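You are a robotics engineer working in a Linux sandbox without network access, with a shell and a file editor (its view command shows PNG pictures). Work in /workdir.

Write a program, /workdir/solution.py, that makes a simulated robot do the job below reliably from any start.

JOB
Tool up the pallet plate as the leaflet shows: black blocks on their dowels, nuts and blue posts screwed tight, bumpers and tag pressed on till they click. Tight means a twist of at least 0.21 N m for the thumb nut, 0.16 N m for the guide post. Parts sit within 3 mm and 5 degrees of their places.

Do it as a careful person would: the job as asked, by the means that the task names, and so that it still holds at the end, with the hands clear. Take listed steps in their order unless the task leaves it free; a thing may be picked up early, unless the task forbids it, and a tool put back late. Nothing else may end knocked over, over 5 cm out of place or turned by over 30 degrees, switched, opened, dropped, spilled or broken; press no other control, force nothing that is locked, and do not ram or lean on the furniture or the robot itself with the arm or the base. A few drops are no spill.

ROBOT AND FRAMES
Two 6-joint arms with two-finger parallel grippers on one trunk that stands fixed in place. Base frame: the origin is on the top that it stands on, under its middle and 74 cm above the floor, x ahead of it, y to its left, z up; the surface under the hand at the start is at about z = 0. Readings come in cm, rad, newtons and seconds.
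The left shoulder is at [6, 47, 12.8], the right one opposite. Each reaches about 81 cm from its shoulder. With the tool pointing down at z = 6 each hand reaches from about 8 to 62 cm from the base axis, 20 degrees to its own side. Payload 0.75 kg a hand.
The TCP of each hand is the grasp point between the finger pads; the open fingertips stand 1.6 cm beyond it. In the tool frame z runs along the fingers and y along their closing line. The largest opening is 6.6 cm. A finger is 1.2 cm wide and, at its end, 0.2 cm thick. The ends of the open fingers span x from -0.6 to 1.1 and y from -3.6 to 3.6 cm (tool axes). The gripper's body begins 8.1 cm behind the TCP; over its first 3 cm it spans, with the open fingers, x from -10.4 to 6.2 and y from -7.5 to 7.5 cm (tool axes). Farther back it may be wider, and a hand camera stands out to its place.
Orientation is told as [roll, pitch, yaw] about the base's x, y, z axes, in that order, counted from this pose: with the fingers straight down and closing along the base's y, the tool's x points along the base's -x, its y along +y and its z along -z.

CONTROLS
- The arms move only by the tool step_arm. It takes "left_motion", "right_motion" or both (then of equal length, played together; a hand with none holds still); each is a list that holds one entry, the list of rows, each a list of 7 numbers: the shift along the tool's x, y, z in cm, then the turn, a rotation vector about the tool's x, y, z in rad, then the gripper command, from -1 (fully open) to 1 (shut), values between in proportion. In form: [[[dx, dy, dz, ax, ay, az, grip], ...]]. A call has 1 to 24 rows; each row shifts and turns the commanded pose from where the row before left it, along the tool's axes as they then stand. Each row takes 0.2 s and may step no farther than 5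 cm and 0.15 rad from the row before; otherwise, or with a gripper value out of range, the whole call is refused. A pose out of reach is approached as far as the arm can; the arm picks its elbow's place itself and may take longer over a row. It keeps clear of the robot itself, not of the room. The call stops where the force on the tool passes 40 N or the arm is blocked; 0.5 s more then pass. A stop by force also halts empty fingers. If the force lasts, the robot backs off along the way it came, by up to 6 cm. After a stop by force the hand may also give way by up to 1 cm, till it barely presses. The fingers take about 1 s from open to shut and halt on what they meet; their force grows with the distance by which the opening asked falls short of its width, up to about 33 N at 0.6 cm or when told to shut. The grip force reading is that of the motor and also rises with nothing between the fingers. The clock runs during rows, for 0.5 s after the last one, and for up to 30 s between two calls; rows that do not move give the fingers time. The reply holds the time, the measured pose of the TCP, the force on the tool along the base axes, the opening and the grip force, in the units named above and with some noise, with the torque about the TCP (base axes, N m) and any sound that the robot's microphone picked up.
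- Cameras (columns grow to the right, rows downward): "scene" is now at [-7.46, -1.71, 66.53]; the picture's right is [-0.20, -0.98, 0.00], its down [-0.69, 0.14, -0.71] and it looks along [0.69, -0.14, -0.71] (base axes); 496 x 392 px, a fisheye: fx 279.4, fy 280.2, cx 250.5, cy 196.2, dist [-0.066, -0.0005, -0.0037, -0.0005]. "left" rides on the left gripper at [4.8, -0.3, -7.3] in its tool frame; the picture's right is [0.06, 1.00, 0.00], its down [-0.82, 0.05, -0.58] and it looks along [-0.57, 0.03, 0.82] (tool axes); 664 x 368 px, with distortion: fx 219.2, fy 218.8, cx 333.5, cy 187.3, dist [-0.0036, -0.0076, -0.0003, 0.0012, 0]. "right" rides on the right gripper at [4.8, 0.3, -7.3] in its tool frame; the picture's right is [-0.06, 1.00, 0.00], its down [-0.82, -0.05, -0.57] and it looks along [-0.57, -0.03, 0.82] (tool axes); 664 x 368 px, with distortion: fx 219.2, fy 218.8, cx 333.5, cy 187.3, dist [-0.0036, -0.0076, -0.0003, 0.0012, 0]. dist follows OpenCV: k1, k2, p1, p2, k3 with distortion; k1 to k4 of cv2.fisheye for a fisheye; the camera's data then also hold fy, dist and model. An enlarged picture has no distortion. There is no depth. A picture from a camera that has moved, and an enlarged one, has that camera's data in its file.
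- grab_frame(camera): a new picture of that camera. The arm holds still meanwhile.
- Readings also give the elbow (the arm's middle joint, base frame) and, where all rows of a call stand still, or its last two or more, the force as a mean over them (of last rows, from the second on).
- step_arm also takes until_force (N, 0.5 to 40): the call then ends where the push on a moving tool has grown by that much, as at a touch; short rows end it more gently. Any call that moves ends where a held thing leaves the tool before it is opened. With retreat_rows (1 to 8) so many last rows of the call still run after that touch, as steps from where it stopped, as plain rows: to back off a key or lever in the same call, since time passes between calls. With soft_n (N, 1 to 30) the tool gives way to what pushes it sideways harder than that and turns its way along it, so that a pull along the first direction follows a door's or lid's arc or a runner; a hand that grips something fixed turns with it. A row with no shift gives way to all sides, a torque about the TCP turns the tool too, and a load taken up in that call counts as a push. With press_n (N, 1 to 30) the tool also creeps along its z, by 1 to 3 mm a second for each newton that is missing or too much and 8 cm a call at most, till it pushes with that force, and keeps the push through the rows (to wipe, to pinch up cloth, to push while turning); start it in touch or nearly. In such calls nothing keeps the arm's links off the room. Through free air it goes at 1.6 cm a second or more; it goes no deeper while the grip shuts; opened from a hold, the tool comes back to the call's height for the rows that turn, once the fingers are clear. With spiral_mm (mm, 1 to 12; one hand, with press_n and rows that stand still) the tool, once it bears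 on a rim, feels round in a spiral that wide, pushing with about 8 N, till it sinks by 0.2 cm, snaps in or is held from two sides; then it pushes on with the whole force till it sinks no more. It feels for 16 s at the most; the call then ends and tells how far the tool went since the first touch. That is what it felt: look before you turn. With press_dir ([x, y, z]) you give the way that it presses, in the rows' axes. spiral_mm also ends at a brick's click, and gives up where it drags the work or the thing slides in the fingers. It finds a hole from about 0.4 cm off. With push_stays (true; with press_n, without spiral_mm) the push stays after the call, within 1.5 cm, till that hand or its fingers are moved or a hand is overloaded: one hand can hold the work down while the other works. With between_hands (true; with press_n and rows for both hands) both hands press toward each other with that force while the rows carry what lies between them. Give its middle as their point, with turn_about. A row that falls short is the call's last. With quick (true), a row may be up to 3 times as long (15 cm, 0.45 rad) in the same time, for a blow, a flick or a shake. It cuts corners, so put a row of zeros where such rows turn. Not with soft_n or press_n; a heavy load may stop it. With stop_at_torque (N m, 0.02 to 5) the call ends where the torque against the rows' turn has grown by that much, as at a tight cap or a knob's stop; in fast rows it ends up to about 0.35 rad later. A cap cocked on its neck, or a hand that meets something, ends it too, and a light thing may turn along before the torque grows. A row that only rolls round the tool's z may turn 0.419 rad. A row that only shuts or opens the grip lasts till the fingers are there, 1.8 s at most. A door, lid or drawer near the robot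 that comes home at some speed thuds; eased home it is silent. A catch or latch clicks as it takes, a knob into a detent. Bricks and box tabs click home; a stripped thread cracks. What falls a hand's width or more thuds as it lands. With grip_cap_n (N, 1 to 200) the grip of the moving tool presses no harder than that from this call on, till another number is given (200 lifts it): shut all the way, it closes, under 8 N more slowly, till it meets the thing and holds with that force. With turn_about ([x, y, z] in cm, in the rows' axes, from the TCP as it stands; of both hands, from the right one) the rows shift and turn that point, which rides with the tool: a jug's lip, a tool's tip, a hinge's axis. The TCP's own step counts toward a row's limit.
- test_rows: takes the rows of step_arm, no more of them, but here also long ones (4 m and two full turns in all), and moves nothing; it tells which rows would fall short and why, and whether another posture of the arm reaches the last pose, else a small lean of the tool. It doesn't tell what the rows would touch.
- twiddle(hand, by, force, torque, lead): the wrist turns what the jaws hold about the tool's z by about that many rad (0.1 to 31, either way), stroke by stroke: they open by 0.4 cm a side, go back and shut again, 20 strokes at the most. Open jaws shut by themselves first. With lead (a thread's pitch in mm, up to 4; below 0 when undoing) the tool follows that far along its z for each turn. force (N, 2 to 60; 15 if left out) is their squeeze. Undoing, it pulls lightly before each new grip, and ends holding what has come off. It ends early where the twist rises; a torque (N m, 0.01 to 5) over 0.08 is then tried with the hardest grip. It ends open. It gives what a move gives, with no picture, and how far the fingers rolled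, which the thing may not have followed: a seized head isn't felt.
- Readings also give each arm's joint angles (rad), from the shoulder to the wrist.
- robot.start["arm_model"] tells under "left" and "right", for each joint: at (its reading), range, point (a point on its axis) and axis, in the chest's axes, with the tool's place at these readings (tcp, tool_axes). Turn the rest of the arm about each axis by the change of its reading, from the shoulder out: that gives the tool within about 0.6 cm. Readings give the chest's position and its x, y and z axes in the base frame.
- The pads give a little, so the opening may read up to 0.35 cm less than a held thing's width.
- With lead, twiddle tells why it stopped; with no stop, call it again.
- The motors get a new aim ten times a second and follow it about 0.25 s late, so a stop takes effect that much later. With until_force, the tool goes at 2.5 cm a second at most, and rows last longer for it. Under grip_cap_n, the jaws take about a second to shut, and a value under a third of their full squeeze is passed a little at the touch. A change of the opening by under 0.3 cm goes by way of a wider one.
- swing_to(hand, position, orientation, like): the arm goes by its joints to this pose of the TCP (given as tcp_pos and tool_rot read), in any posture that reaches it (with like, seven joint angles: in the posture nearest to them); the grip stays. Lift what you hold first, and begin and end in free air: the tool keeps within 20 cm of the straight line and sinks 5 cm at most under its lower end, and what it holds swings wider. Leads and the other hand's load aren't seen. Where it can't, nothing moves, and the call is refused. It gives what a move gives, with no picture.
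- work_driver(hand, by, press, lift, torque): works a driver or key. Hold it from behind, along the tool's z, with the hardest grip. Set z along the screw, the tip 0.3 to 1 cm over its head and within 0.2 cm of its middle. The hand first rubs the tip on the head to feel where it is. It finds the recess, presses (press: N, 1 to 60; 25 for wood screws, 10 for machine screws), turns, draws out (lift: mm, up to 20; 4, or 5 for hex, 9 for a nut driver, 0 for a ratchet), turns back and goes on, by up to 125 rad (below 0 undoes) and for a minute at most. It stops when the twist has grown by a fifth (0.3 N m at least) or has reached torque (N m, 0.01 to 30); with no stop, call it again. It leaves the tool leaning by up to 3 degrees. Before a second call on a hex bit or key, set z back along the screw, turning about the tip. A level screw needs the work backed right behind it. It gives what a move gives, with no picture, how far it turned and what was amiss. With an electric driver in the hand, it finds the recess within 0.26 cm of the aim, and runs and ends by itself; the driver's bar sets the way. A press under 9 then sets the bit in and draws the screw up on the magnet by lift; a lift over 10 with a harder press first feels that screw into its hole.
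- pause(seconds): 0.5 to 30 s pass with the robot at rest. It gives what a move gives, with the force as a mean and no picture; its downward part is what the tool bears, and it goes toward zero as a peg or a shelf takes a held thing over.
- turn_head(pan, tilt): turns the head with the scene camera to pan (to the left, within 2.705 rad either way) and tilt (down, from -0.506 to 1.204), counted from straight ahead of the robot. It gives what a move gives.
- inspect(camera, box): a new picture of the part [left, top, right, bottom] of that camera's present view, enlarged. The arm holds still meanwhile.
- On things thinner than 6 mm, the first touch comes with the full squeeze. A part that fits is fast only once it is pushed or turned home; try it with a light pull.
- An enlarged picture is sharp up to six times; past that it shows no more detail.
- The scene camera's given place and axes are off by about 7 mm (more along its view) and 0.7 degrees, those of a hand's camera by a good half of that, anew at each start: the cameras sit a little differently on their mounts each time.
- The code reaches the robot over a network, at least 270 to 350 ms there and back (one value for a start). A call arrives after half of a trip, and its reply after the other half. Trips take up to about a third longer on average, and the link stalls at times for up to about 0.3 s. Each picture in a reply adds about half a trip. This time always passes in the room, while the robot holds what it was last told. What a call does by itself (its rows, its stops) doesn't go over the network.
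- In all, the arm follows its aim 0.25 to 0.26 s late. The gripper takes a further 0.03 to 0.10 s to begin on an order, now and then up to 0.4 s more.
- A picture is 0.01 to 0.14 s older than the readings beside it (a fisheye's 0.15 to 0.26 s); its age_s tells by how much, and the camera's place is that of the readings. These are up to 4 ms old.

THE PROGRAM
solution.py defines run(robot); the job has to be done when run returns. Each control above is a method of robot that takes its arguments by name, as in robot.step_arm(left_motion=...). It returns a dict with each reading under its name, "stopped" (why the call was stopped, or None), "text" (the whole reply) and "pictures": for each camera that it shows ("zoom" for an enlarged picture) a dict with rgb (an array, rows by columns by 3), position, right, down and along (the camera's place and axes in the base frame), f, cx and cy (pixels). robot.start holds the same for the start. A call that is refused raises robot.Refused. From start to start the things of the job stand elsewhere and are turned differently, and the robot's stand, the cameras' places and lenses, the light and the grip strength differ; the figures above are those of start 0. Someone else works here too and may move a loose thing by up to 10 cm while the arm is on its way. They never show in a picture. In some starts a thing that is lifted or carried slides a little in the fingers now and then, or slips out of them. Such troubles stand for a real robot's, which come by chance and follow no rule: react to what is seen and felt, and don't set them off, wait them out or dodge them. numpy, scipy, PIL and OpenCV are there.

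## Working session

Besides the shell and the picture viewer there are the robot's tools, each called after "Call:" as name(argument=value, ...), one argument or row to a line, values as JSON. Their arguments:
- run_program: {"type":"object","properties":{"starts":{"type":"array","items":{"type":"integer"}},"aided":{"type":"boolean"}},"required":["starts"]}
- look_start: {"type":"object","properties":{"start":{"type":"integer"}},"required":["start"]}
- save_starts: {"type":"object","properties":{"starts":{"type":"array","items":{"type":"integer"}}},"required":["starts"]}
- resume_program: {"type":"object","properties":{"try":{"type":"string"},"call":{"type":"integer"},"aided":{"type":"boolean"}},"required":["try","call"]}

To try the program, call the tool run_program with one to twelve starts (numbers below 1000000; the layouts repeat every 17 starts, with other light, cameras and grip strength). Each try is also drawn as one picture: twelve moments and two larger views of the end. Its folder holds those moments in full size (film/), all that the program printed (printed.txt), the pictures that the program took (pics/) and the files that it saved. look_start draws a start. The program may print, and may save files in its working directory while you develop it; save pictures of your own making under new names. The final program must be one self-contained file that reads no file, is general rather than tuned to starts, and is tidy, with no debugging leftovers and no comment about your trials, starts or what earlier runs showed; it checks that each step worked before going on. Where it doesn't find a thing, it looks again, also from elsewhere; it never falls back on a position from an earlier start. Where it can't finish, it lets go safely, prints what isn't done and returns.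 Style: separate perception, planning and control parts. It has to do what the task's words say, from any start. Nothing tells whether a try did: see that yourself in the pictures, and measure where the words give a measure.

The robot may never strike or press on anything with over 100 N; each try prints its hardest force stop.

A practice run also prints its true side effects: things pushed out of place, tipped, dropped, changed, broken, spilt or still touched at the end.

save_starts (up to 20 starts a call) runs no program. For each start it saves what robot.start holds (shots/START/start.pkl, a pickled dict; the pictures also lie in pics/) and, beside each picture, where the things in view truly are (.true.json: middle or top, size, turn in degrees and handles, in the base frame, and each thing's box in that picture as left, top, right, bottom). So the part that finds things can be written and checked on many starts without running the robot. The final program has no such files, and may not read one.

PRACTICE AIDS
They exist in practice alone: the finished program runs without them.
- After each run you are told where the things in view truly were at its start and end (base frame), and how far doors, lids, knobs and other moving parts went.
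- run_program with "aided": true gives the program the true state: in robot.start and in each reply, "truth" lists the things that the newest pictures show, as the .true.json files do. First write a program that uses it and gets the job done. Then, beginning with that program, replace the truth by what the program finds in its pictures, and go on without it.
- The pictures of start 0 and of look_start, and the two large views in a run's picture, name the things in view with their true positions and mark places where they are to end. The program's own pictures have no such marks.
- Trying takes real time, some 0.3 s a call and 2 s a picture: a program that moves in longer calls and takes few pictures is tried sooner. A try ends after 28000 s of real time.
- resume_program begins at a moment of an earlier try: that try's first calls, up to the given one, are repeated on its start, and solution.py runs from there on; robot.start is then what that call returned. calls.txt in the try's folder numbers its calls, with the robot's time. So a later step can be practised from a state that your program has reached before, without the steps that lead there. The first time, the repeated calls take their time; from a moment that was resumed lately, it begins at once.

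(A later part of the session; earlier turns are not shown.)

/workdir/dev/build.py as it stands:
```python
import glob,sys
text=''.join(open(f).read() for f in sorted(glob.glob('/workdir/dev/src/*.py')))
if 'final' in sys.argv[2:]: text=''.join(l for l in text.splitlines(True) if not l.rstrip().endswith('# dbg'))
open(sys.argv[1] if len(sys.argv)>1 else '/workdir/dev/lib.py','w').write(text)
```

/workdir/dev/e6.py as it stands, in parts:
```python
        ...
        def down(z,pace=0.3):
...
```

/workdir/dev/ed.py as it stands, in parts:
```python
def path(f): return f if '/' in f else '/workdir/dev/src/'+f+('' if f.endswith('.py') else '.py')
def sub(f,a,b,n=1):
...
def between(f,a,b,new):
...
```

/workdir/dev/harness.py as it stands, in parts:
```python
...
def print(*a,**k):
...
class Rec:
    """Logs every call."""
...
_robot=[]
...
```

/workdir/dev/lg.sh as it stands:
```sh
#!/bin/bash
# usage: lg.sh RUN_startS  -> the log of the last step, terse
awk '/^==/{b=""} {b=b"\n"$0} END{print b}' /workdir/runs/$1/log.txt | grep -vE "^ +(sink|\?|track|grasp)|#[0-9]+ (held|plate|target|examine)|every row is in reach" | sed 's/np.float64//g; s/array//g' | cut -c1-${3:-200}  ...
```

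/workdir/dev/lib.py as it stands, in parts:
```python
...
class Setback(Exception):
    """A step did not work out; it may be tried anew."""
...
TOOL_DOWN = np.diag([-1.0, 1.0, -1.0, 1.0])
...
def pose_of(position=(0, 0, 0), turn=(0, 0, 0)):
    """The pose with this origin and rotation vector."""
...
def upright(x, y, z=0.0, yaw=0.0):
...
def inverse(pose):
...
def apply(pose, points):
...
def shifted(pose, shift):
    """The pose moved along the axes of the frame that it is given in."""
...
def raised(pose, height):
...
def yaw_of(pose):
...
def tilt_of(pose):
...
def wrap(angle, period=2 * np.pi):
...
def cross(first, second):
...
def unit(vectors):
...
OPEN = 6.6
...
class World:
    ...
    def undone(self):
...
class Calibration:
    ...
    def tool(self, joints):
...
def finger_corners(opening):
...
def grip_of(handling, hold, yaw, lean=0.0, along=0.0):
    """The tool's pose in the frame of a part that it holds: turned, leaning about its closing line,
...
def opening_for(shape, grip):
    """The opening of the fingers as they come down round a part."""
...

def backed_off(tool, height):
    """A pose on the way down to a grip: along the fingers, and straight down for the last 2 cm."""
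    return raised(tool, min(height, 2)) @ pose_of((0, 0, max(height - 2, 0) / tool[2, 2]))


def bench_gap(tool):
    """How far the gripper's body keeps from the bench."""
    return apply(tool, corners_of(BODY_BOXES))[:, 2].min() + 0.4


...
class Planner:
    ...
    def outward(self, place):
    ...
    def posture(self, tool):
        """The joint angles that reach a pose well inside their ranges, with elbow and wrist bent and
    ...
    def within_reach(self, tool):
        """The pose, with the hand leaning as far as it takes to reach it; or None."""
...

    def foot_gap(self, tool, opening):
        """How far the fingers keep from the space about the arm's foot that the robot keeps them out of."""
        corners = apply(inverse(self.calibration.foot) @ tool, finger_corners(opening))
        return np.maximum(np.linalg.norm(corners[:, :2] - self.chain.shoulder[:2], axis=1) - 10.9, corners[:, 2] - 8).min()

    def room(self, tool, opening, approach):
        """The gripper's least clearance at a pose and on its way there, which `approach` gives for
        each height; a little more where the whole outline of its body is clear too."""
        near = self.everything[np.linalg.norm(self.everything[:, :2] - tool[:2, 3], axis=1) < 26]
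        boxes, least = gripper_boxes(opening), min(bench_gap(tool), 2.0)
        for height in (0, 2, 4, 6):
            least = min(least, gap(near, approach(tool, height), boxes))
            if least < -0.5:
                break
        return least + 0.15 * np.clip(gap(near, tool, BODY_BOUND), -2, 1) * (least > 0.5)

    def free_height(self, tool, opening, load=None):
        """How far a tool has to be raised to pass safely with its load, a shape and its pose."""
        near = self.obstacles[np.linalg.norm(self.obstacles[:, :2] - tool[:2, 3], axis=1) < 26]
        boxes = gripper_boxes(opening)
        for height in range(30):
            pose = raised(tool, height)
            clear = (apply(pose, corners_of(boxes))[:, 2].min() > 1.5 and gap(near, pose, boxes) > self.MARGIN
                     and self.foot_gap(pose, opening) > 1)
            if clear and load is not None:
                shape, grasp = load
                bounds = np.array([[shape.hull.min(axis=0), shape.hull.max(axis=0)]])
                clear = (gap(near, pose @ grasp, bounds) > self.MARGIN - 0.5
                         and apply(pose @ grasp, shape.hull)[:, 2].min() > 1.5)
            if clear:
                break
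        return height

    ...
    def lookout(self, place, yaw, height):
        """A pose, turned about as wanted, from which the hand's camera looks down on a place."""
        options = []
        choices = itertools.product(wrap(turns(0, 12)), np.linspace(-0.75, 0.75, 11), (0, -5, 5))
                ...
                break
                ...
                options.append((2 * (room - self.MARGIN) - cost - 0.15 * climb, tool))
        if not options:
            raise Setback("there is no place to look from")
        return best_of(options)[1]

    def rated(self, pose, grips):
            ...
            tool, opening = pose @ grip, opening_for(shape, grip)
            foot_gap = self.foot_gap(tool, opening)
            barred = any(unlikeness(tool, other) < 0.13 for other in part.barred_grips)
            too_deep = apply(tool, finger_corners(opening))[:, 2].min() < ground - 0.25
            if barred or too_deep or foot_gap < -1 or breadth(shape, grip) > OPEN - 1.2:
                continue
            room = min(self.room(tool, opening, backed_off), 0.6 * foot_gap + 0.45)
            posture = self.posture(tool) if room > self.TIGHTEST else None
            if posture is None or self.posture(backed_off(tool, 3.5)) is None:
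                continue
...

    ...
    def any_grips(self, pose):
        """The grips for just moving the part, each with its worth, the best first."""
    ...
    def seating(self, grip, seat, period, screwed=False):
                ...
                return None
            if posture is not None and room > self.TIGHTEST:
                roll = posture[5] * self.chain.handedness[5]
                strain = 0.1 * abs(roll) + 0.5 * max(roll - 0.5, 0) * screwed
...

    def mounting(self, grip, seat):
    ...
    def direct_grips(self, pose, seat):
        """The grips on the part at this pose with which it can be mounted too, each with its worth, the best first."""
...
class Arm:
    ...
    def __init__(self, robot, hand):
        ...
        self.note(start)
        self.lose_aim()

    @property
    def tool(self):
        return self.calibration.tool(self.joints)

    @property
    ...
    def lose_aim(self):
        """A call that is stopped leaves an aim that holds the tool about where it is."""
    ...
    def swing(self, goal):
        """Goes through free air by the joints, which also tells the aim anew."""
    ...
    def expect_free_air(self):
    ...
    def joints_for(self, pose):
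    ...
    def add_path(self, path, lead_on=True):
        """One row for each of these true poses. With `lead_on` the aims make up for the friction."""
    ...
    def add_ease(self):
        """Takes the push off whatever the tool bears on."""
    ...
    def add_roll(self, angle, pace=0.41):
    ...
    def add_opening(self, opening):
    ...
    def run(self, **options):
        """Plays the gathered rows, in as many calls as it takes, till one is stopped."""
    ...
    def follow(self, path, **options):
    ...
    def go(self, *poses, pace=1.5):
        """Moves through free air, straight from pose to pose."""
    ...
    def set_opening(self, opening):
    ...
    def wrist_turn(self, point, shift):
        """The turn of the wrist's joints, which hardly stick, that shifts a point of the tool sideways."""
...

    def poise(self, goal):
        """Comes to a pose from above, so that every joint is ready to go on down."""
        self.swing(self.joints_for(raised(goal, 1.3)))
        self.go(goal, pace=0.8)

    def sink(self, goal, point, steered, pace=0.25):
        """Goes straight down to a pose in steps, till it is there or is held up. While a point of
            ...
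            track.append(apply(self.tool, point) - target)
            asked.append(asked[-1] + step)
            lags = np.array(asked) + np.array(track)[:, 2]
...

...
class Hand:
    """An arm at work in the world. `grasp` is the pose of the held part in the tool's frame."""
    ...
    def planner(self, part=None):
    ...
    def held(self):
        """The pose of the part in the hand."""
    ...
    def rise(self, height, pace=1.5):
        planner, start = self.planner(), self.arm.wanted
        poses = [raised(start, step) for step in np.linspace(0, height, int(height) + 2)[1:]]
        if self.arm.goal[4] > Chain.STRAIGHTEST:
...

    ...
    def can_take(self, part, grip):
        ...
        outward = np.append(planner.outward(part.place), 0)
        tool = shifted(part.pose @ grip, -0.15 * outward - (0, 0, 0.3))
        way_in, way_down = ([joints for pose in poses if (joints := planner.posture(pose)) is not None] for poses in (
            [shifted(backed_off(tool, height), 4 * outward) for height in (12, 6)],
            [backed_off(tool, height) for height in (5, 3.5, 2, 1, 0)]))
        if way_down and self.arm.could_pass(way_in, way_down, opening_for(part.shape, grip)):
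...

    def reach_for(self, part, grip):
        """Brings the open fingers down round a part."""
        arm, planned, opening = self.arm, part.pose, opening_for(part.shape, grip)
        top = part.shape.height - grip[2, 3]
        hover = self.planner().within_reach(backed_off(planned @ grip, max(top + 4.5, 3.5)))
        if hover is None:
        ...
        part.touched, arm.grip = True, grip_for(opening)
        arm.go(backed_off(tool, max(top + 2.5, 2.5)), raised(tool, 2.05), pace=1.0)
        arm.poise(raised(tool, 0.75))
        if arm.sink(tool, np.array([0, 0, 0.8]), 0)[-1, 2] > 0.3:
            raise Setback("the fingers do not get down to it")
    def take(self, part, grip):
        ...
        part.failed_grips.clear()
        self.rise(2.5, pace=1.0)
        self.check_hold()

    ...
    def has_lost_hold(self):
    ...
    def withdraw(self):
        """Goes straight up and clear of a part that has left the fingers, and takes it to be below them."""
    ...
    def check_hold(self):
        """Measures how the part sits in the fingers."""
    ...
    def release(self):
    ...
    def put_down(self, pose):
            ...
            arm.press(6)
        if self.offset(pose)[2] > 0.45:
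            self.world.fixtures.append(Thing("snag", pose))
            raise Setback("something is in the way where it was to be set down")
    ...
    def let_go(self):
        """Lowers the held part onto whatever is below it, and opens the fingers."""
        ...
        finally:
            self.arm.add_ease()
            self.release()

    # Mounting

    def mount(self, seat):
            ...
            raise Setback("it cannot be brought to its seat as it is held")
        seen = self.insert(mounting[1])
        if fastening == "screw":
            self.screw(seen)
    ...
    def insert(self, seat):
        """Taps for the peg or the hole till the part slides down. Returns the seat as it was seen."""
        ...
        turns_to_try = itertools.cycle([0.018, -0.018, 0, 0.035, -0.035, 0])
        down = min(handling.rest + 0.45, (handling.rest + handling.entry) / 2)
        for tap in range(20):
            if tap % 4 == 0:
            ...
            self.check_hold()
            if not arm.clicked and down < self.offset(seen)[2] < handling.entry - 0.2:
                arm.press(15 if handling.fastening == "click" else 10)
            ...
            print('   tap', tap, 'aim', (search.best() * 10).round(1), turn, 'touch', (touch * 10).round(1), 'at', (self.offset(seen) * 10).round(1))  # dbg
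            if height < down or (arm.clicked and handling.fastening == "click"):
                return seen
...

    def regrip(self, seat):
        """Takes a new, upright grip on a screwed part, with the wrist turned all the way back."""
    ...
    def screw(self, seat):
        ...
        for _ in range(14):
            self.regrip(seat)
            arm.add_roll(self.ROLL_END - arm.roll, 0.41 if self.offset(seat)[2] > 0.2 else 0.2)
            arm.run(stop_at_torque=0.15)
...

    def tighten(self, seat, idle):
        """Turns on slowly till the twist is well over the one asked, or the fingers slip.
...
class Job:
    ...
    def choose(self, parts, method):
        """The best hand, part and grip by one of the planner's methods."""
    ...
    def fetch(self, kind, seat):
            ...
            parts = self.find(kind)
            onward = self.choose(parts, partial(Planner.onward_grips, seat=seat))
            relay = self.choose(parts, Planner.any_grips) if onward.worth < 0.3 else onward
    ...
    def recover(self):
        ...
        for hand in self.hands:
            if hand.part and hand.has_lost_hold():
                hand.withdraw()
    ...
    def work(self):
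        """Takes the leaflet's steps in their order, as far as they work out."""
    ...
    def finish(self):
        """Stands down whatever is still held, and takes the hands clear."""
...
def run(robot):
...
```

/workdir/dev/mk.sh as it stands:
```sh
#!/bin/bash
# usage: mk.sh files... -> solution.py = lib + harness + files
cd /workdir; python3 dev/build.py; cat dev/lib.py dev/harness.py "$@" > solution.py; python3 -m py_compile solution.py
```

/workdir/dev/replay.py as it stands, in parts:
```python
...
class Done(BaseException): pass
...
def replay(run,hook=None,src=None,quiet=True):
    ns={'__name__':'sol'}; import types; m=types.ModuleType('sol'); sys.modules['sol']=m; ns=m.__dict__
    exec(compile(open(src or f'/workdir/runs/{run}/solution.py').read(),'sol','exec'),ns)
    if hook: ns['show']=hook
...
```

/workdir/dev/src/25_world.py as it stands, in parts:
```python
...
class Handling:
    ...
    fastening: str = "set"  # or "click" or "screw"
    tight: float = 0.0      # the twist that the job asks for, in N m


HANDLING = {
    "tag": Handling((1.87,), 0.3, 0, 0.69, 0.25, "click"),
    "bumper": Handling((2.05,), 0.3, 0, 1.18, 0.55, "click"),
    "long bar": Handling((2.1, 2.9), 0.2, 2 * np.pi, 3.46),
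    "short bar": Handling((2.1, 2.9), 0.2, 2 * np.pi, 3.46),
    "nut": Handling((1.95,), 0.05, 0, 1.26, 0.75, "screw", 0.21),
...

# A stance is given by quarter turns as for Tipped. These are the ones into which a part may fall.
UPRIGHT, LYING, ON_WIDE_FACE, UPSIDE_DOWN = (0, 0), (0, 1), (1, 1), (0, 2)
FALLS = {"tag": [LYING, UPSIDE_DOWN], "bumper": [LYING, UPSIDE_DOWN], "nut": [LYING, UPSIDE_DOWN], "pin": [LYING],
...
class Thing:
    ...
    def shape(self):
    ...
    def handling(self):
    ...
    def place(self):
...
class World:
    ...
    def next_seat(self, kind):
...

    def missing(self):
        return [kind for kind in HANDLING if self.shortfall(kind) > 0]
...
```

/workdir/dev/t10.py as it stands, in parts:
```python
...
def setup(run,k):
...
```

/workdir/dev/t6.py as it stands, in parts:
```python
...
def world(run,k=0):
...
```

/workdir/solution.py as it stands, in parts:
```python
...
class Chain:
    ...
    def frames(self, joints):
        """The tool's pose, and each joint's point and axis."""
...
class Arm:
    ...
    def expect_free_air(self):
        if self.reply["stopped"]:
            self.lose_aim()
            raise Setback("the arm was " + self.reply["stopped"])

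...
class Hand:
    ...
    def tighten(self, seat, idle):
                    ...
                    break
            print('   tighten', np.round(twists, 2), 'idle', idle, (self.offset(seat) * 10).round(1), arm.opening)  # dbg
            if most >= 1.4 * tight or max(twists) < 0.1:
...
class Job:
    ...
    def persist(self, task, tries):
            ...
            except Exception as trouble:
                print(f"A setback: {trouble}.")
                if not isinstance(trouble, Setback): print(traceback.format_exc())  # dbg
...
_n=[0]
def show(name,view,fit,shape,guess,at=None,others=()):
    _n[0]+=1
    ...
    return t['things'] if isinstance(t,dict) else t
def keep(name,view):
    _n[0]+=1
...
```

```bash
cd /workdir; dev/lg.sh 027_start1 16 220; echo; dev/lg.sh 027_start9 16 220; echo;  dev/lg.sh 027_start0 16 220
```

```text
== pin [24.377 12.605  1.83 ] t 929.1
   fetch pin [((0, 0), ([36.7, 23.3, -0. ])), ((0, 0), ([16.4,  6.3, -0. ]))] 2.05 2.05
  #111 measure pin score 0.62 n 249 moved [ 0.3 -0.2  0.6] [-0.1 -0.1 -0. ]
   plan left pin [36.6 23.4  0.1] 2.05 2.05 [-0.   -0.3   3.3   0.    0.   -1.57] barred 0
  #112 measure pin score 0.55 n 314 moved [-0.2  0.9  1.1] [-0.1 -0.   0. ]
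DROP pin from [35.  21.1  3.6]
A setback: it has left the fingers.
   examined pin [((0, 1), (-2.3), 153, (0.36)), ((0, 1), (0.8), 129, (0.29)), ((0, 1), (-2.3), 53, (0.22)), ((0, 1), (0.8), 36, (0.24)), ((0, 1), (-2.3), -5, (0.14)), ((0, 1), (0.8), -25, (0.14)), ((0, 1), (-2.2), -32, (
   fetch pin [((0, 1), ([34.7, 21.8, -0. ]))] -0.75 0.48
   relay
  #118 measure pin score 0.46 n 186 moved [ 0.7 -0.  -0.7] [-0.   0.   2.4]
   plan left pin [34.7 21.8 -0.1] 0.48 0.41 [-1.4   0.    1.87  0.    0.    3.14] barred 0
  #119 measure pin score 0.39 n 246 moved [-0.2 -0.4  2.2] [-0.1  0.1 -0.3]
   fetch pin [((0, 1), ([11., 14.,  0.]))] 1.87 1.87
  #123 measure pin score 0.55 n 183 moved [-0.4 -0.5 -0.8] [0.  0.  1.2]


== nut [29.427  7.121  3.4  ] t 652.8
   fetch nut [((0, 0), ([49.4, 37.9, -0. ])), ((0, 0), ([24.1, 21.2, -0. ]))] 2.14 2.14
  #85 measure nut score 0.72 n 148 moved [0.3 0.1 0.2] [ 0.1  0.  -0. ]
   plan left nut [24.3 21.2  0. ] 2.14 2.14 [ 0.02 -0.04  1.95  0.    0.   -1.05] barred 0
  #86 measure nut score 0.65 n 172 moved [-0.7  1.2  2.2] [0.1 0.  0. ]
DROP nut from [29.5  7.8  6.9]
A setback: it has left the fingers.
   examined nut [((0, 1), (1.8), -64, (0.03)), ((0, 1), (0.3), -65, (0.1)), ((0, 1), (-1.5), -71, (0.03)), ((0, 1), (-3.0), -71, (0.1)), ((0, 0), (-0.0), -79, (0.01)), ((0, 0), (-0.0), -81, (0.01)), ((0, 1), (-1.6), -81,
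   seek ['nut'] [] 709.9
   sought [] 728.5
   examined nut [((0, 1), (-1.6), -20, (0.02)), ((0, 0), (0.0), -54, (0.08)), ((0, 1), (-1.3), -74, (0.02)), ((0, 1), (1.8), -79, (0.08)), ((0, 1), (1.6), -114, (0.01)), ((0, 1), (1.6), -137, (0.03)), ((0, 1), (-1.6), -1
   examined nut [((0, 1), (3.1), -29, (0.1)), ((0, 0), (-0.0), -36, (0.08)), ((0, 1), (0.1), -48, (0.09)), ((0, 0), (0.5), -54, (0.08)), ((0, 1), (3.0), -63, (0.08)), ((0, 1), (2.7), -70, (0.1)), ((0, 0), (0.0), -77, (0.
   examined nut [((0, 1), (3.1), -18, (0.09)), ((0, 1), (-0.0), -22, (0.09)), ((0, 0), (2.6), -42, (0.09)), ((0, 1), (-0.0), -43, (0.14)), ((0, 1), (3.1), -56, (0.09)), ((0, 1), (2.0), -56, (0.07)), ((0, 1), (2.5), -63, 
   examined nut [((0, 1), (1.7), 190, (0.61)), ((0, 1), (1.6), 187, (0.59)), ((0, 1), (1.6), 182, (0.59)), ((0, 0), (1.6), 181, (0.57)), ((0, 0), (2.1), 100, (0.42)), ((0, 0), (2.1), 98, (0.43)), ((0, 0), (2.6), 88, (0.4
   fetch nut [((0, 1), ([28.6, 11.5,  1.5]))] -0.06 -1.68


== low block [ 37.838 -16.005   1.2  ] t 1317.8
   fetch low block [((0, 0), ([ 29.1, -50.1,   0. ])), ((0, 0), ([ 20. , -52.7,   0. ]))] 1.65 1.65
  #162 measure low block score 0.84 n 246 moved [ 0.2  0.2 -2.3] [-0.   0.1  0.1]
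   plan right low block [ 29.6 -49.8  -0.2] 1.65 1.6 [0.2 0.  2.4 0.  0.  0. ] barred 0
  #163 measure low block score 0.77 n 278 moved [ 0.8 -0.3  0.3] [-0.1 -0.2  0.1]
DROP low block from [ 37.7 -15.7   7.2]
A setback: it has left the fingers.
   examined low block [((1, 1), (3.0), -64, (0.01)), ((1, 1), (3.1), -73, (0.02)), ((1, 1), (-0.1), -91, (0.05)), ((1, 1), (3.1), -91, (0.05)), ((1, 1), (-0.1), -100, (0.03)), ((1, 1), (3.1), -102, (0.03)), ((0, 1), (3.1
   seek ['low block'] [] 1379.7
   sought [] 1388.0
   examined low block [((1, 1), (1.5), 181, (0.19)), ((1, 1), (-1.7), 178, (0.09)), ((1, 1), (-1.7), 169, (0.34)), ((1, 1), (-1.7), 166, (0.26)), ((1, 1), (-1.7), 151, (0.26)), ((1, 1), (-1.7), 126, (0.26)), ((1, 1), (1.
   seek ['low block'] [] 1414.4
   sought [] 1473.7
   examined low block [((1, 1), (-1.7), 251, (0.44)), ((1, 1), (1.5), 217, (0.33)), ((1, 1), (1.5), 198, (0.38)), ((1, 1), (-1.7), 197, (0.37)), ((1, 1), (-1.7), 176, (0.34)), ((1, 1), (-1.7), 176, (0.28)), ((0, 1), (1.5
   fetch low block [((1, 1), ([43. , -5.7,  1.2]))] -inf 0.74
```

```bash
cd /workdir; cp -r dev/src dev/src_027; cat dev/ed.py; cat > /tmp/p.py <<'E'
import sys; sys.path.insert(0,'dev')
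from ed import *
P='55_plan'; H='80_hand'; A='70_arm'; W='25_world'; J='90_job'
E
sed -n 1,60p dev/src/10_geometry.py
```

```text
def path(f): return f if '/' in f else '/workdir/dev/src/'+f+('' if f.endswith('.py') else '.py')
def sub(f,a,b,n=1):
    f=path(f); s=open(f).read(); assert s.count(a)>=1,(f,a); assert n==0 or s.count(a)==1,('many',f,a); open(f,'w').write(s.replace(a,b))
def between(f,a,b,new):
    f=path(f); s=open(f).read(); i=s.index(a); j=s.index(b,i) if b else len(s); open(f,'w').write(s[:i]+new+s[j:])


# ======================================================================================
# Geometry
# ======================================================================================

TOOL_DOWN = np.diag([-1.0, 1.0, -1.0, 1.0])
HALF_TURN = np.diag([-1.0, -1.0, 1.0, 1.0])
COMPASS = np.array([(np.cos(angle), np.sin(angle)) for angle in np.linspace(0, 2 * np.pi, 181) + 0.01])


def pose_of(position=(0, 0, 0), turn=(0, 0, 0)):
    """The pose with this origin and rotation vector."""
    pose = np.eye(4)
    pose[:3, :3] = cv2.Rodrigues(np.asarray(turn, float))[0]
    pose[:3, 3] = position
    return pose


def upright(x, y, z=0.0, yaw=0.0):
    return pose_of((x, y, z), (0, 0, yaw))


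def tool_at(x, y, z, yaw):
    """The pose of a tool that points straight down."""
    return upright(x, y, z, yaw) @ TOOL_DOWN


def inverse(pose):
    out = np.eye(4)
    out[:3, :3] = pose[:3, :3].T
    out[:3, 3] = -pose[:3, :3].T @ pose[:3, 3]
    return out


def apply(pose, points):
    return np.asarray(points, float) @ pose[:3, :3].T + pose[:3, 3]


def twist_of(pose):
    """Origin and rotation vector of a pose, as six numbers."""
    axis = np.array([pose[2, 1] - pose[1, 2], pose[0, 2] - pose[2, 0], pose[1, 0] - pose[0, 1]]) / 2
    sine = np.sqrt(axis @ axis) + 1e-15
    angle = np.arctan2(sine, (np.trace(pose) - 2) / 2)
    turn = axis * angle / sine if angle < 3 else Rotation.from_matrix(pose[:3, :3]).as_rotvec()
    return np.concatenate([pose[:3, 3], turn])


def from_twist(twist):
    return pose_of(twist[:3], twist[3:])


def shifted(pose, shift):
    """The pose moved along the axes of the frame that it is given in."""
    return pose_of(shift) @ pose


def raised(pose, height):
    return shifted(pose, (0, 0, height))
```

```bash
cd /workdir; cat > /tmp/p.py <<'E'
import sys; sys.path.insert(0,'dev')
from ed import *
P='55_plan'; H='80_hand'; A='70_arm'; W='25_world'; J='90_job'
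# slant near the foot
between(P,'def backed_off(tool, height):','def bench_gap','')
between(P,'    def foot_gap(self, tool, opening):','    def room(','''    def foot_gap(self, tool):
        """How far the fingers keep from the space about the arm's foot, which widens upward. The
        robot keeps them out of it as if they were open."""
        x, y, z = apply(inverse(self.calibration.foot) @ tool, finger_corners(OPEN)).T
        radii = np.hypot(x - self.chain.shoulder[0], y - self.chain.shoulder[1])
        return np.maximum(radii - 10.2 - 0.3 * np.clip(z, 0, 3), z - 8).min()

    def slant(self, tool):
        """How far a tool goes sideways for each cm that it rises from a grip: near the arm's foot
        outward, across its closing line."""
        across = unit(cross(tool[:3, 1], np.array([0, 0, 1.0])))
        near = np.linalg.norm(tool[:2, 3] - self.chain.shoulder[:2]) < 14.5
        return 0.45 * near * (across[:2] @ self.outward(tool[:3, 3])) * across

    def lifted(self, tool, height):
        return raised(shifted(tool, min(height, 2.5) * self.slant(tool)), height)

    def backed_off(self, tool, height):
        """A pose on the way down to a grip: along the fingers, but for the last 2 cm."""
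        return self.lifted(tool, min(height, 2)) @ pose_of((0, 0, max(height - 2, 0) / tool[2, 2]))

''')
sub(P,'self.foot_gap(pose, opening) > 1)','self.foot_gap(pose) > 1)')
sub(P,'foot_gap = self.foot_gap(tool, opening)','foot_gap = self.foot_gap(tool)')
sub(P,'self.room(tool, opening, backed_off), 0.6 * foot_gap + 0.45)','self.room(tool, opening, self.backed_off), 0.6 * foot_gap + 0.3)')
sub(P,'self.posture(backed_off(tool, 3.5))','self.posture(self.backed_off(tool, 3.5))')
sub(P,'foot_gap < -1 or','foot_gap < -0.8 or')
sub(H,'poses = [raised(start, step) for step','poses = [planner.lifted(start, step) for step')
sub(H,'''        tool = shifted(part.pose @ grip, -0.15 * outward - (0, 0, 0.3))''','''        tool = shifted(part.pose @ grip, -0.3 * outward - (0, 0, 0.3))''')
sub(H,'[shifted(backed_off(tool, height), 4','[shifted(planner.backed_off(tool, height), 4')
sub(H,'[backed_off(tool, height) for height in (5','[planner.backed_off(tool, height) for height in (5')
sub(H,'''        arm, planned, opening = self.arm, part.pose, opening_for(part.shape, grip)
        top = part.shape.height - grip[2, 3]
        hover = self.planner().within_reach(backed_off(planned @ grip, max(top + 4.5, 3.5)))''','''        arm, planner, planned, opening = self.arm, self.planner(), part.pose, opening_for(part.shape, grip)
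        top = part.shape.height - grip[2, 3]
        hover = planner.within_reach(planner.backed_off(planned @ grip, max(top + 4.5, 3.5)))''')
sub(H,'''        arm.go(backed_off(tool, max(top + 2.5, 2.5)), raised(tool, 2.05), pace=1.0)
        arm.poise(raised(tool, 0.75))
        if arm.sink(tool, np.array([0, 0, 0.8]), 0)[-1, 2] > 0.3:''','''        arm.go(planner.backed_off(tool, max(top + 2.5, 2.5)), planner.lifted(tool, 2.05), pace=1.0)
        arm.poise(planner.lifted(tool, 0.75), planner.slant(tool))
        if arm.sink(tool, np.array([0, 0, 0.8]), 0, planner.slant(tool))[-1, 2] > 0.3:''')
sub(A,'''    def poise(self, goal):
        """Comes to a pose from above, so that every joint is ready to go on down."""
        self.swing(self.joints_for(raised(goal, 1.3)))''','''    def poise(self, goal, slant=0.0):
        """Comes to a pose from above, so that every joint is ready to go on down."""
        self.swing(self.joints_for(shifted(goal, 1.3 * (UP + slant))))''')
between(A,'    def sink(self','            asked.append','''    def sink(self, goal, point, steered, slant=0.0):
        """Goes down to a pose in steps, till it is there or is held up. While a point of the tool is
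        more than `steered` above its goal, the wrist keeps it on its line. Returns the track of
        that point, counted from that line and from the goal's height."""
        def astray():
            offset = apply(self.tool, point) - apply(goal, point)
            return offset - offset[2] * slant

        track, asked = [astray()], [0.0]
        while track[-1][2] > 0.06:
            if track[-1][2] > steered:
                self.trim -= self.wrist_turn(point, np.clip(track[-1][:2], -0.3, 0.3))
            step = np.clip(track[-1][2], 0.15, 0.25 if track[-1][2] > steered else 0.35)
            self.follow([shifted(self.wanted, -step * (UP + slant))])
            self.expect_free_air()
            track.append(astray())
''')
sub('10_geometry','TOOL_DOWN = np.diag','UP = np.array([0.0, 0.0, 1.0])\nTOOL_DOWN = np.diag')
sub(P,'np.array([0, 0, 1.0])','UP')
sub(A,'''                self.lose_aim()
                break
        return self.reply''','''                self.lose_aim()
                break
        else:
            if "out of reach" in self.reply["text"]:
                self.lose_aim()
        return self.reply''')
# the thread
sub(W,'''    tight: float = 0.0      # the twist that the job asks for, in N m

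''','''    tight: float = 0.0      # the twist that the job asks for, in N m

    @property
    def engaged(self):
        """The height above its seat below which it is surely on its peg or in its hole."""
        return min(self.rest + 0.45, (self.rest + self.entry) / 2)

''')
sub(W,'\n# A stance is given','THREAD_PITCH = 0.125\n\n# A stance is given')
sub(W,'''    def missing(self):''','''    def is_on_thread(self, part):
        """Whether a part has been put on the stud onto which it is to be screwed."""
        offset = part.place - self.next_seat(part.kind)[:3, 3]
        return (part.handling.fastening == "screw" and np.linalg.norm(offset[:2]) < 0.8
                and offset[2] < part.handling.engaged)

    def missing(self):''')
sub(H,'''        down = min(handling.rest + 0.45, (handling.rest + handling.entry) / 2)
''','')
sub(H,'not arm.clicked and down < self','not arm.clicked and handling.engaged < self')
sub(H,'if height < down or','if height < handling.engaged or')
sub(H,'''        self.rise(2.5, pace=1.0)
        self.check_hold()''','''        if not self.world.is_on_thread(part):
            self.rise(2.5, pace=1.0)
        self.check_hold()''')
sub(H,'''        seen = self.insert(mounting[1])
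''','''        seen = upright(*part.place[:2], seat[2, 3]) if self.world.is_on_thread(part) else self.insert(mounting[1])
''')
between(H,'    def regrip(self, seat):','    def tighten(','''    def follow_thread(self, seat, turn):
        """Takes the held part to have gone down its thread by this turn, whether or not the hand has followed."""
        part = self.part
        part.pose = upright(*seat[:2, 3], max(part.place[2] - THREAD_PITCH * turn / (2 * np.pi), seat[2, 3]))
        self.grasp = inverse(self.arm.tool) @ part.pose

    def regrip(self):
        """Takes a new, upright grip on a part that is on its thread, with the wrist turned all the way back."""
        arm, part = self.arm, self.part
        hold = min(part.handling.holds, key=lambda hold: abs(hold - self.grasp[2, 3]))
        arm.add_opening(self.width + 0.8)
        arm.trim[:5] -= 0.5 * (arm.joints - arm.goal)[:5]
        arm.add_path([part.pose @ grip_of(part.handling, hold, yaw_of(arm.wanted @ TOOL_DOWN))], lead_on=False)
        arm.add_roll(-self.ROLL_END - arm.roll)
        arm.add_opening(0)
        arm.run()
        self.grasp = inverse(arm.tool) @ part.pose
        if arm.opening < self.width - 0.5:
            raise Setback("it has left the fingers")

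    def screw(self, seat):
        """Runs a part down its thread stroke by stroke, and tightens it."""
        arm, axis, roll = self.arm, pose_of(self.held[:3, 3]), self.arm.roll
        angles = np.arange(0.13, self.ROLL_END - roll, 0.13)
        arm.add_path([axis @ upright(0, 0, 0, -angle) @ inverse(axis) @ arm.wanted for angle in angles], lead_on=False)
        arm.run(stop_at_torque=0.2)
        self.follow_thread(seat, arm.roll - roll)
        idle = [min(abs(arm.twist), 0.2)]
        print('   first stroke', (self.offset(seat) * 10).round(1), arm.twist, arm.reply[arm.hand + '_contact_force'])  # dbg
        for _ in range(14):
            self.regrip()
            arm.add_roll(self.ROLL_END - arm.roll, 0.41 if self.offset(seat)[2] > 0.15 else 0.2)
            arm.run(stop_at_torque=0.15)
            print('   stroke', round(arm.roll, 2), (self.offset(seat) * 10).round(1), self.grasp[:3, 3], arm.twist, arm.reply[arm.hand + '_contact_force'], arm.reply['t'])  # dbg
            self.follow_thread(seat, arm.roll + self.ROLL_END)
            if not arm.reply["stopped"] and arm.twist < np.median(idle) + 0.12:
                idle.append(arm.twist)
            elif self.tighten(seat, np.median(idle)):
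                self.check_hold()
                print('   tight at', (self.offset(seat) * 10).round(1))  # dbg
                return
        raise Setback("it does not get tight")

''')
sub(H,'''            self.regrip(seat)
            twists = [0]''','''            self.regrip()
            twists = [0]''')
sub(J,'''            if hand.part and hand.has_lost_hold():''','''            if hand.part and self.world.is_on_thread(hand.part):
                hand.release()
            elif hand.part and hand.has_lost_hold():''')
E
python3 /tmp/p.py; grep -n "backed_off\|foot_gap" dev/src/*.py | grep -v "planner.backed_off\|self.backed_off"; sed -n '/^HANDLING/,/^UPRIGHT/p' dev/src/25_world.py
```

```text
dev/src/55_plan.py:124:    def foot_gap(self, tool):
dev/src/55_plan.py:141:    def backed_off(self, tool, height):
dev/src/55_plan.py:163:                     and self.foot_gap(pose) > 1)
dev/src/55_plan.py:230:            foot_gap = self.foot_gap(tool)
dev/src/55_plan.py:233:            if barred or too_deep or foot_gap < -0.8 or breadth(shape, grip) > OPEN - 1.2:
HANDLING = {
    "tag": Handling((1.87,), 0.3, 0, 0.69, 0.25, "click"),
    "bumper": Handling((2.05,), 0.3, 0, 1.18, 0.55, "click"),
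    "long bar": Handling((2.1, 2.9), 0.2, 2 * np.pi, 3.46),
    "short bar": Handling((2.1, 2.9), 0.2, 2 * np.pi, 3.46),
    "nut": Handling((1.95,), 0.05, 0, 1.26, 0.75, "screw", 0.21),
    "pin": Handling((3.3,), 0.3, 0, 1.57),
    "low block": Handling((2.4, 3.0), 0.2, np.pi, 1.02),
    "tall block": Handling((7.2, 8.6), 0.0, np.pi, 1.02),
    "post": Handling((8.6, 12.0), 0.05, 0, 1.35, 0.55, "screw", 0.16),
}
THREAD_PITCH = 0.125

# A stance is given by quarter turns as for Tipped. These are the ones into which a part may fall.
UPRIGHT, LYING, ON_WIDE_FACE, UPSIDE_DOWN = (0, 0), (0, 1), (1, 1), (0, 2)
```

```bash
cd /workdir; cat > /tmp/p.py <<'E'
import sys; sys.path.insert(0,'dev')
from ed import *
P='55_plan'; H='80_hand'; A='70_arm'; W='25_world'; J='90_job'
sub(A,'''        else:
            if "out of reach" in self.reply["text"]:
                self.lose_aim()
''','')
sub(A,'''        if self.reply["stopped"]:
            self.lose_aim()
            raise''','''        if self.reply["stopped"] or "out of reach" in self.reply["text"]:
            self.lose_aim()
        if self.reply["stopped"]:
            raise''')
sub(H,'idle = [min(abs(arm.twist), 0.2)]','idle = [np.clip(abs(arm.twist), 0.1, 0.2)]')
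sub(H,'''            print('   tighten', np''','''            self.follow_thread(seat, arm.roll + self.ROLL_END)
            print('   tighten', np''')
E
python3 /tmp/p.py; python3 dev/build.py; cat > dev/tb.py <<'E'
"""tb.py RUN text: replays a run and prints the traceback of the first Setbacks with this text."""
import sys; sys.path.insert(0,'/workdir/dev')
from replay import *
import traceback as tb, builtins
run,text=sys.argv[1:3]; n=int(sys.argv[3]) if len(sys.argv)>3 else 2
src=open(f'/workdir/runs/{run}/solution.py').read()
src=src.replace('''print(f"A setback: {trouble}.")''','''print(f"A setback: {trouble}."); HOOK(trouble,self)''').replace('def show(name','def show(*a,**k): pass\ndef show0(name').replace('def keep(name','def keep(*a,**k): pass\ndef keep0(name')
def HOOK(t,job):
    global n
    if text in str(t):
        sys.stderr.write(''.join(tb.format_tb(t.__traceback__))+'\n'); n-=1
        fr=t.__traceback__; frames=[]
        while fr: frames.append(fr.tb_frame); fr=fr.tb_next
        if len(sys.argv)>4: exec(open(sys.argv[4]).read(),dict(frames[0].f_globals,frames=frames,job=job,P=lambda *a:builtins.print(*a,file=sys.stderr)))
        if n==0: raise Done()
builtins.HOOK=HOOK
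open('/tmp/tb_%s.py'%run,'w').write(src); replay(run,src='/tmp/tb_%s.py'%run)
E
(time python3 dev/tb.py 027_start1 "out of reach" > /tmp/o1 2>&1 &) ; time python3 dev/tb.py 027_start9 "out of reach" > /tmp/o9 2>&1; sleep 20; cat /tmp/o1 /tmp/o9 | grep -v "^    "
```

```text
  File "sol", line 2588, in persist
  File "sol", line 2711, in <lambda>
  File "sol", line 2539, in fetch
  File "sol", line 2572, in set_aside
  File "sol", line 2199, in put_down
  File "sol", line 2035, in travel

  File "sol", line 2587, in persist
  File "sol", line 2581, in recover
  File "sol", line 2572, in set_aside
  File "sol", line 2199, in put_down
  File "sol", line 2035, in travel

  File "sol", line 2588, in persist
  File "sol", line 2711, in <lambda>
  File "sol", line 2539, in fetch
  File "sol", line 2572, in set_aside
  File "sol", line 2199, in put_down
  File "sol", line 2035, in travel

  File "sol", line 2587, in persist
  File "sol", line 2581, in recover
  File "sol", line 2572, in set_aside
  File "sol", line 2199, in put_down
  File "sol", line 2035, in travel

real	2m35.571s
user	2m32.715s
sys	0m0.506s

real	2m42.279s
user	2m38.320s
sys	0m0.969s
```

```bash
cd /workdir; awk '/^==/{b=""} {b=b"\n"$0} END{print b}' runs/027_start0/log.txt | grep -E "fetch|plan|relay|setback|grasp|clear" | sed 's/np.float64//g; s/array//g' | cut -c1-200 | head -24; cat dev/t6.py dev/t11.py
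```

```text
   fetch low block [((0, 0), ([ 29.1, -50.1,   0. ])), ((0, 0), ([ 20. , -52.7,   0. ]))] 1.65 1.65
   plan right low block [ 29.6 -49.8  -0.2] 1.65 1.6 [0.2 0.  2.4 0.  0.  0. ] barred 0
     grasp [ 0.316 -0.017  2.188] [-0.3  0.3] 2.29
A setback: it has left the fingers.
   fetch low block [((1, 1), ([43. , -5.7,  1.2]))] -inf 0.74
   relay
   plan right low block [43.2 -5.6  1.3] 0.74 0.81 [0.   0.3  1.87 0.   0.   1.57] barred 0
     grasp [0.241 0.033 1.703] [-0.7 -0.6] 3.55
     grasp [0.243 0.031 1.702] [-0.7 -0.5] 3.55
   fetch low block [((1, 1), ([13. , -3.8,  0. ]))] 1.11 1.11
   plan right low block [13.  -3.8 -0.1] 1.11 1.09 [-0.84  0.    1.86 -0.85  0.    3.02] barred 0
     grasp [-0.397 -0.062  3.053] [15.7 -0.3] 4.76
A setback: there is no free spot for it.
A setback: there is no free spot for it.
A setback: there is no free spot for it.
A setback: there is no free spot for it.
A setback: there is no free spot for it.
A setback: there is no free spot for it.
A setback: there is no free spot for it.
A setback: there is no free spot for it.
A setback: there is no free spot for it.
A setback: there is no free spot for it.
A setback: there is no free spot for it.
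import sys; sys.path.insert(0,'dev')
from replay import *
import lib
def world(run,k=0):
    f=open(f'/workdir/runs/{run}/world.pkl','rb')
    for _ in range(k+1): d=pickle.load(f)
    w=lib.World(); w.plate=d['plate']; w.fixtures=[lib.Thing(a,b) for a,b in d['fixtures']]; w.parts=[lib.Thing(a,b,mounted=c,stance=(s[0] if s else (0,0))) for a,b,c,*s in d['parts']]
    return w,d
if __name__=='__main__':
    V=views('021_start7'); w,_=world('021_start7'); w.parts=[]
    v=unpack(V[4])
    o=lib.overlay_standing
    def oo(view,world,ev,kind,pixel):
        r=o(view,world,ev,kind,pixel); print(kind,pixel,round(r[0],2),r[1][:2,3]); return r
    lib.overlay_standing=oo
    print([(p.kind,p.place) for p in lib.find_parts(v,w)])
import sys,time; sys.path.insert(0,'dev')
from t10 import *
import builtins,lib
lib.print=lambda *a,**k:None
g=np.random.default_rng(0)
import glob
runs=[r.split('/')[1] for r in sorted(glob.glob('runs/023_*'))]
class FakeHand(Hand):
    def put_down(s,pose): s.part.pose=pose; s.spot=pose
for kind in FALLS:
  for stance in FALLS[kind]:
    out=[]
    for rep in range(2):
        run=runs[g.integers(len(runs))]; k=[i for i,(kk,_) in enumerate(STEPS) if kk==kind][0]
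        try: w,d,hands=setup(run,k)
        except Exception as e: continue
        hands=[FakeHand(h.arm,w) for h in hands]
        job=Job.__new__(Job); job.world=w; job.hands=hands
        part=w.loose(kind)[0]; part.stance=stance; seat=w.next_seat(kind)
        for _ in range(100):
            xy=np.array([g.uniform(8,42),g.uniform(-35,35)]); pose=upright(*xy,w.level(xy),g.uniform(-3,3))
            P=hands[0].planner(part); pts=P.everything[P.everything[:,2]>pose[2,3]+0.2]
            if part.shape.distance(apply(inverse(pose),pts)).min()>0.3: break
        part.pose=pose; t0=time.time(); log=[]
        for it in range(6):
            on=job.choose([part],partial(Planner.onward_grips,seat=seat)); re=job.choose([part],Planner.any_grips) if on.worth<0.3 else on
            if max(on.worth,re.worth)<-1.6: log.append('STUCK %.1f %.1f'%(on.worth,re.worth)); break
            pl=re if re.worth>on.worth+1 else on
            if pl is on and part.stance==UPRIGHT: log.append('mount %.1f'%on.worth); break
            h=pl.hand; h.part=part; h.grasp=inverse(pl.grip); h.arm.joints=h.arm.goal=h.planner().posture(part.pose@pl.grip)
            lean0=tilt_of(part.pose@pl.grip@TOOL_DOWN)
            if pl is on: h.turn_up()
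            try: job.set_aside(h,seat)
            except Setback as e: log.append('NOSPOT'); break
            log.append('%s(%.1f,%.2f>%.2f @%d,%d)'%('right' if pl is on else 'relay',pl.worth,lean0,tilt_of(h.holding_at(h.spot)@TOOL_DOWN),*h.spot[:2,3])); h.part=None
        print(kind,stance,xy.round(),' '.join(log),'%.0fs'%(time.time()-t0),flush=True)
```

```bash
cd /workdir; cat > /tmp/p.py <<'E'
import sys; sys.path.insert(0,'dev')
from ed import *
P='55_plan'; H='80_hand'; A='70_arm'; W='25_world'; J='90_job'
sub(P,'''            if posture is not None and room > self.TIGHTEST:
                roll''','''            if posture is not None and room > self.TIGHTEST and self.posture(tool) is not None:
                roll''')
sub(H,'''        if self.offset(pose)[2] > 0.45:
''','''        if self.offset(pose)[2] > 0.45 + 0.5 * tilt_of(arm.tool @ TOOL_DOWN):
''')
sub(H,'''            self.arm.add_ease()
            self.release()

    # Mounting''','''            self.arm.add_ease()
            self.arm.set_opening(min(self.width + 1.2, OPEN))
            self.withdraw()

    # Mounting''')
sub(J,'''        if not options:
            raise Setback("there is no free spot for it")''','''        if not options:
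            hand.let_go()
            raise Setback("there is no free spot for it")''')
sub(J,'''            onward = self.choose(parts, partial''','''            if np.ptp(parts[0].shape.hull[:, :2], axis=0).min() > OPEN:
                raise Setback("it lies so that the fingers cannot span it")
            onward = self.choose(parts, partial''')
E
python3 /tmp/p.py; cat > dev/e17.py <<'E'
# the job's own loop, with a setback raised now and then between two strokes of screwing
_regrip=Hand.regrip; _count=[0]
def regrip(h):
    _count[0]+=1
    if _count[0] in _robot[2]:
        print('INDUCED'); raise Setback('induced')
    return _regrip(h)
Hand.regrip=regrip
def run(robot):
    robot=Rec(robot); _robot.append(robot); c0=_time.process_time()
    g=np.random.default_rng(int(abs(robot.start['right_tcp_pos'][0]*1000+robot.start['left_tcp_pos'][1]*777)))
    try:
        job=Job(robot); _robot.append(job); _robot.append(list(g.integers(1,30,1)) if g.random()<0.6 else [])
        job.work(); job.finish(); undone=job.world.undone(); print('UNDONE',[k for k,_ in undone],'t',robot.t,'cpu',round(_time.process_time()-c0))
    except Exception: print(traceback.format_exc())
E
dev/mk.sh dev/e17.py; cat > dev/t16.py <<'E'
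import sys,time; sys.path.insert(0,'dev')
from t10 import *
for run in ('027_start38','027_start12','027_start8','027_start11'):
    w,d,hands=setup(run,0)
    for h in hands:
        for b in w.parts:
            p=h.planner(b); r=np.linalg.norm(b.place[:2]-p.chain.shoulder[:2])
            if r>16 or b.mounted: continue
            bearing=p.bearing(b.place); print(run,h.arm.hand,b.kind,b.place.round(1),round(r,2),round(bearing,2))
            for name,G in (('any',p.any_grips(b.pose)),('direct',p.direct_grips(b.pose,w.next_seat(b.kind)))):
                print('  ',name,[(round(wv,2), round(np.degrees(wrap(np.arctan2(-g[0,1],g[1,1])+yaw_of(b.pose)-bearing))), round(np.arccos(-g[2,2]),2),round(p.foot_gap(b.pose@g),2)) for wv,g in G[:7]].__repr__().replace('np.float64',''))
E
python3 dev/t16.py
```

```text
027_start38 right bumper [ 11.9 -37.1   0. ] 11.54 1.04
   any [((-0.27), 1, (0.45), (0.61)), ((-0.4), 1, (0.3), (0.1)), ((-0.67), 16, (0.45), (-0.27)), ((-0.7), 1, (0.15), (-0.6)), ((-0.72), -14, (0.6), (0.05)), ((-0.74), -14, (0.75), (-0.02)), ((-0.75), -14, (0.45), (-0.03))]
   direct []
027_start12 right bumper [ 18.2 -44.    0. ] 12.58 0.24
   any [((-0.03), 1, (0.3), (0.11)), ((-0.06), 1, (0.45), (0.62)), ((-0.63), -14, (0.45), (-0.08)), ((-0.65), 16, (0.45), (-0.25)), ((-0.69), 1, (0.15), (-0.59)), ((-0.72), 16, (0.6), (-0.16)), ((-0.91), -14, (0.3), (-0.61))]
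   direct []
027_start8 left nut [10.5 35.1 -0. ] 12.73 -1.21
   any [((0.25), 9, (0.45), (1.0)), ((0.22), 9, (0.3), (0.47)), ((0.15), -6, (0.45), (0.67)), ((0.04), -6, (0.6), (0.79)), ((-0.01), -6, (0.3), (0.14)), ((-0.17), -6, (0.75), (0.72)), ((-0.2), 9, (0.6), (1.12))]
   direct []
027_start11 left nut [20.9 45.6 -0. ] 14.94 -0.09
   any [((1.22), 5, (0.0), (1.72)), ((1.13), -10, (0.0), (1.51)), ((0.66), 20, (0.0), (0.67)), ((0.45), -25, (0.0), (0.32)), ((-0.64), -145, (0.0), (-0.5)), ((-0.8), 35, (0.0), (-0.78)), ((-0.98), 140, (0.0), (-0.77))]
   direct [((1.22), 5, (0.0), (1.72)), ((1.13), -10, (0.0), (1.51)), ((0.66), 20, (0.0), (0.67)), ((0.45), -25, (0.0), (0.32)), ((-0.64), -145, (0.0), (-0.5)), ((-0.8), 35, (0.0), (-0.78)), ((-0.98), 140, (0.0), (-0.77))]
027_start11 left pin [21.3 51.5 -0. ] 15.94 0.28
   any [((2.15), -1, (0.0), (3.21)), ((1.66), -16, (0.0), (2.31)), ((1.65), 14, (0.0), (2.3)), ((0.76), -31, (0.0), (0.84)), ((0.74), 29, (0.0), (0.83)), ((0.42), 149, (0.0), (0.64)), ((-0.19), -151, (0.0), (0.63))]
   direct [((2.15), -1, (0.0), (3.21)), ((1.66), -16, (0.0), (2.31)), ((1.65), 14, (0.0), (2.3)), ((0.76), -31, (0.0), (0.84)), ((0.74), 29, (0.0), (0.83)), ((0.42), 149, (0.0), (0.64)), ((-0.19), -151, (0.0), (0.63))]
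027_start11 right bumper [ 14.4 -36.8   0. ] 13.27 0.88
   any [((0.24), 9, (0.45), (0.82)), ((0.23), -6, (0.45), (0.79)), ((0.12), 9, (0.6), (0.91)), ((0.11), -6, (0.6), (0.89)), ((0.1), 9, (0.3), (0.29)), ((0.09), -6, (0.3), (0.26)), ((-0.1), 9, (0.75), (0.85))]
   direct []
```

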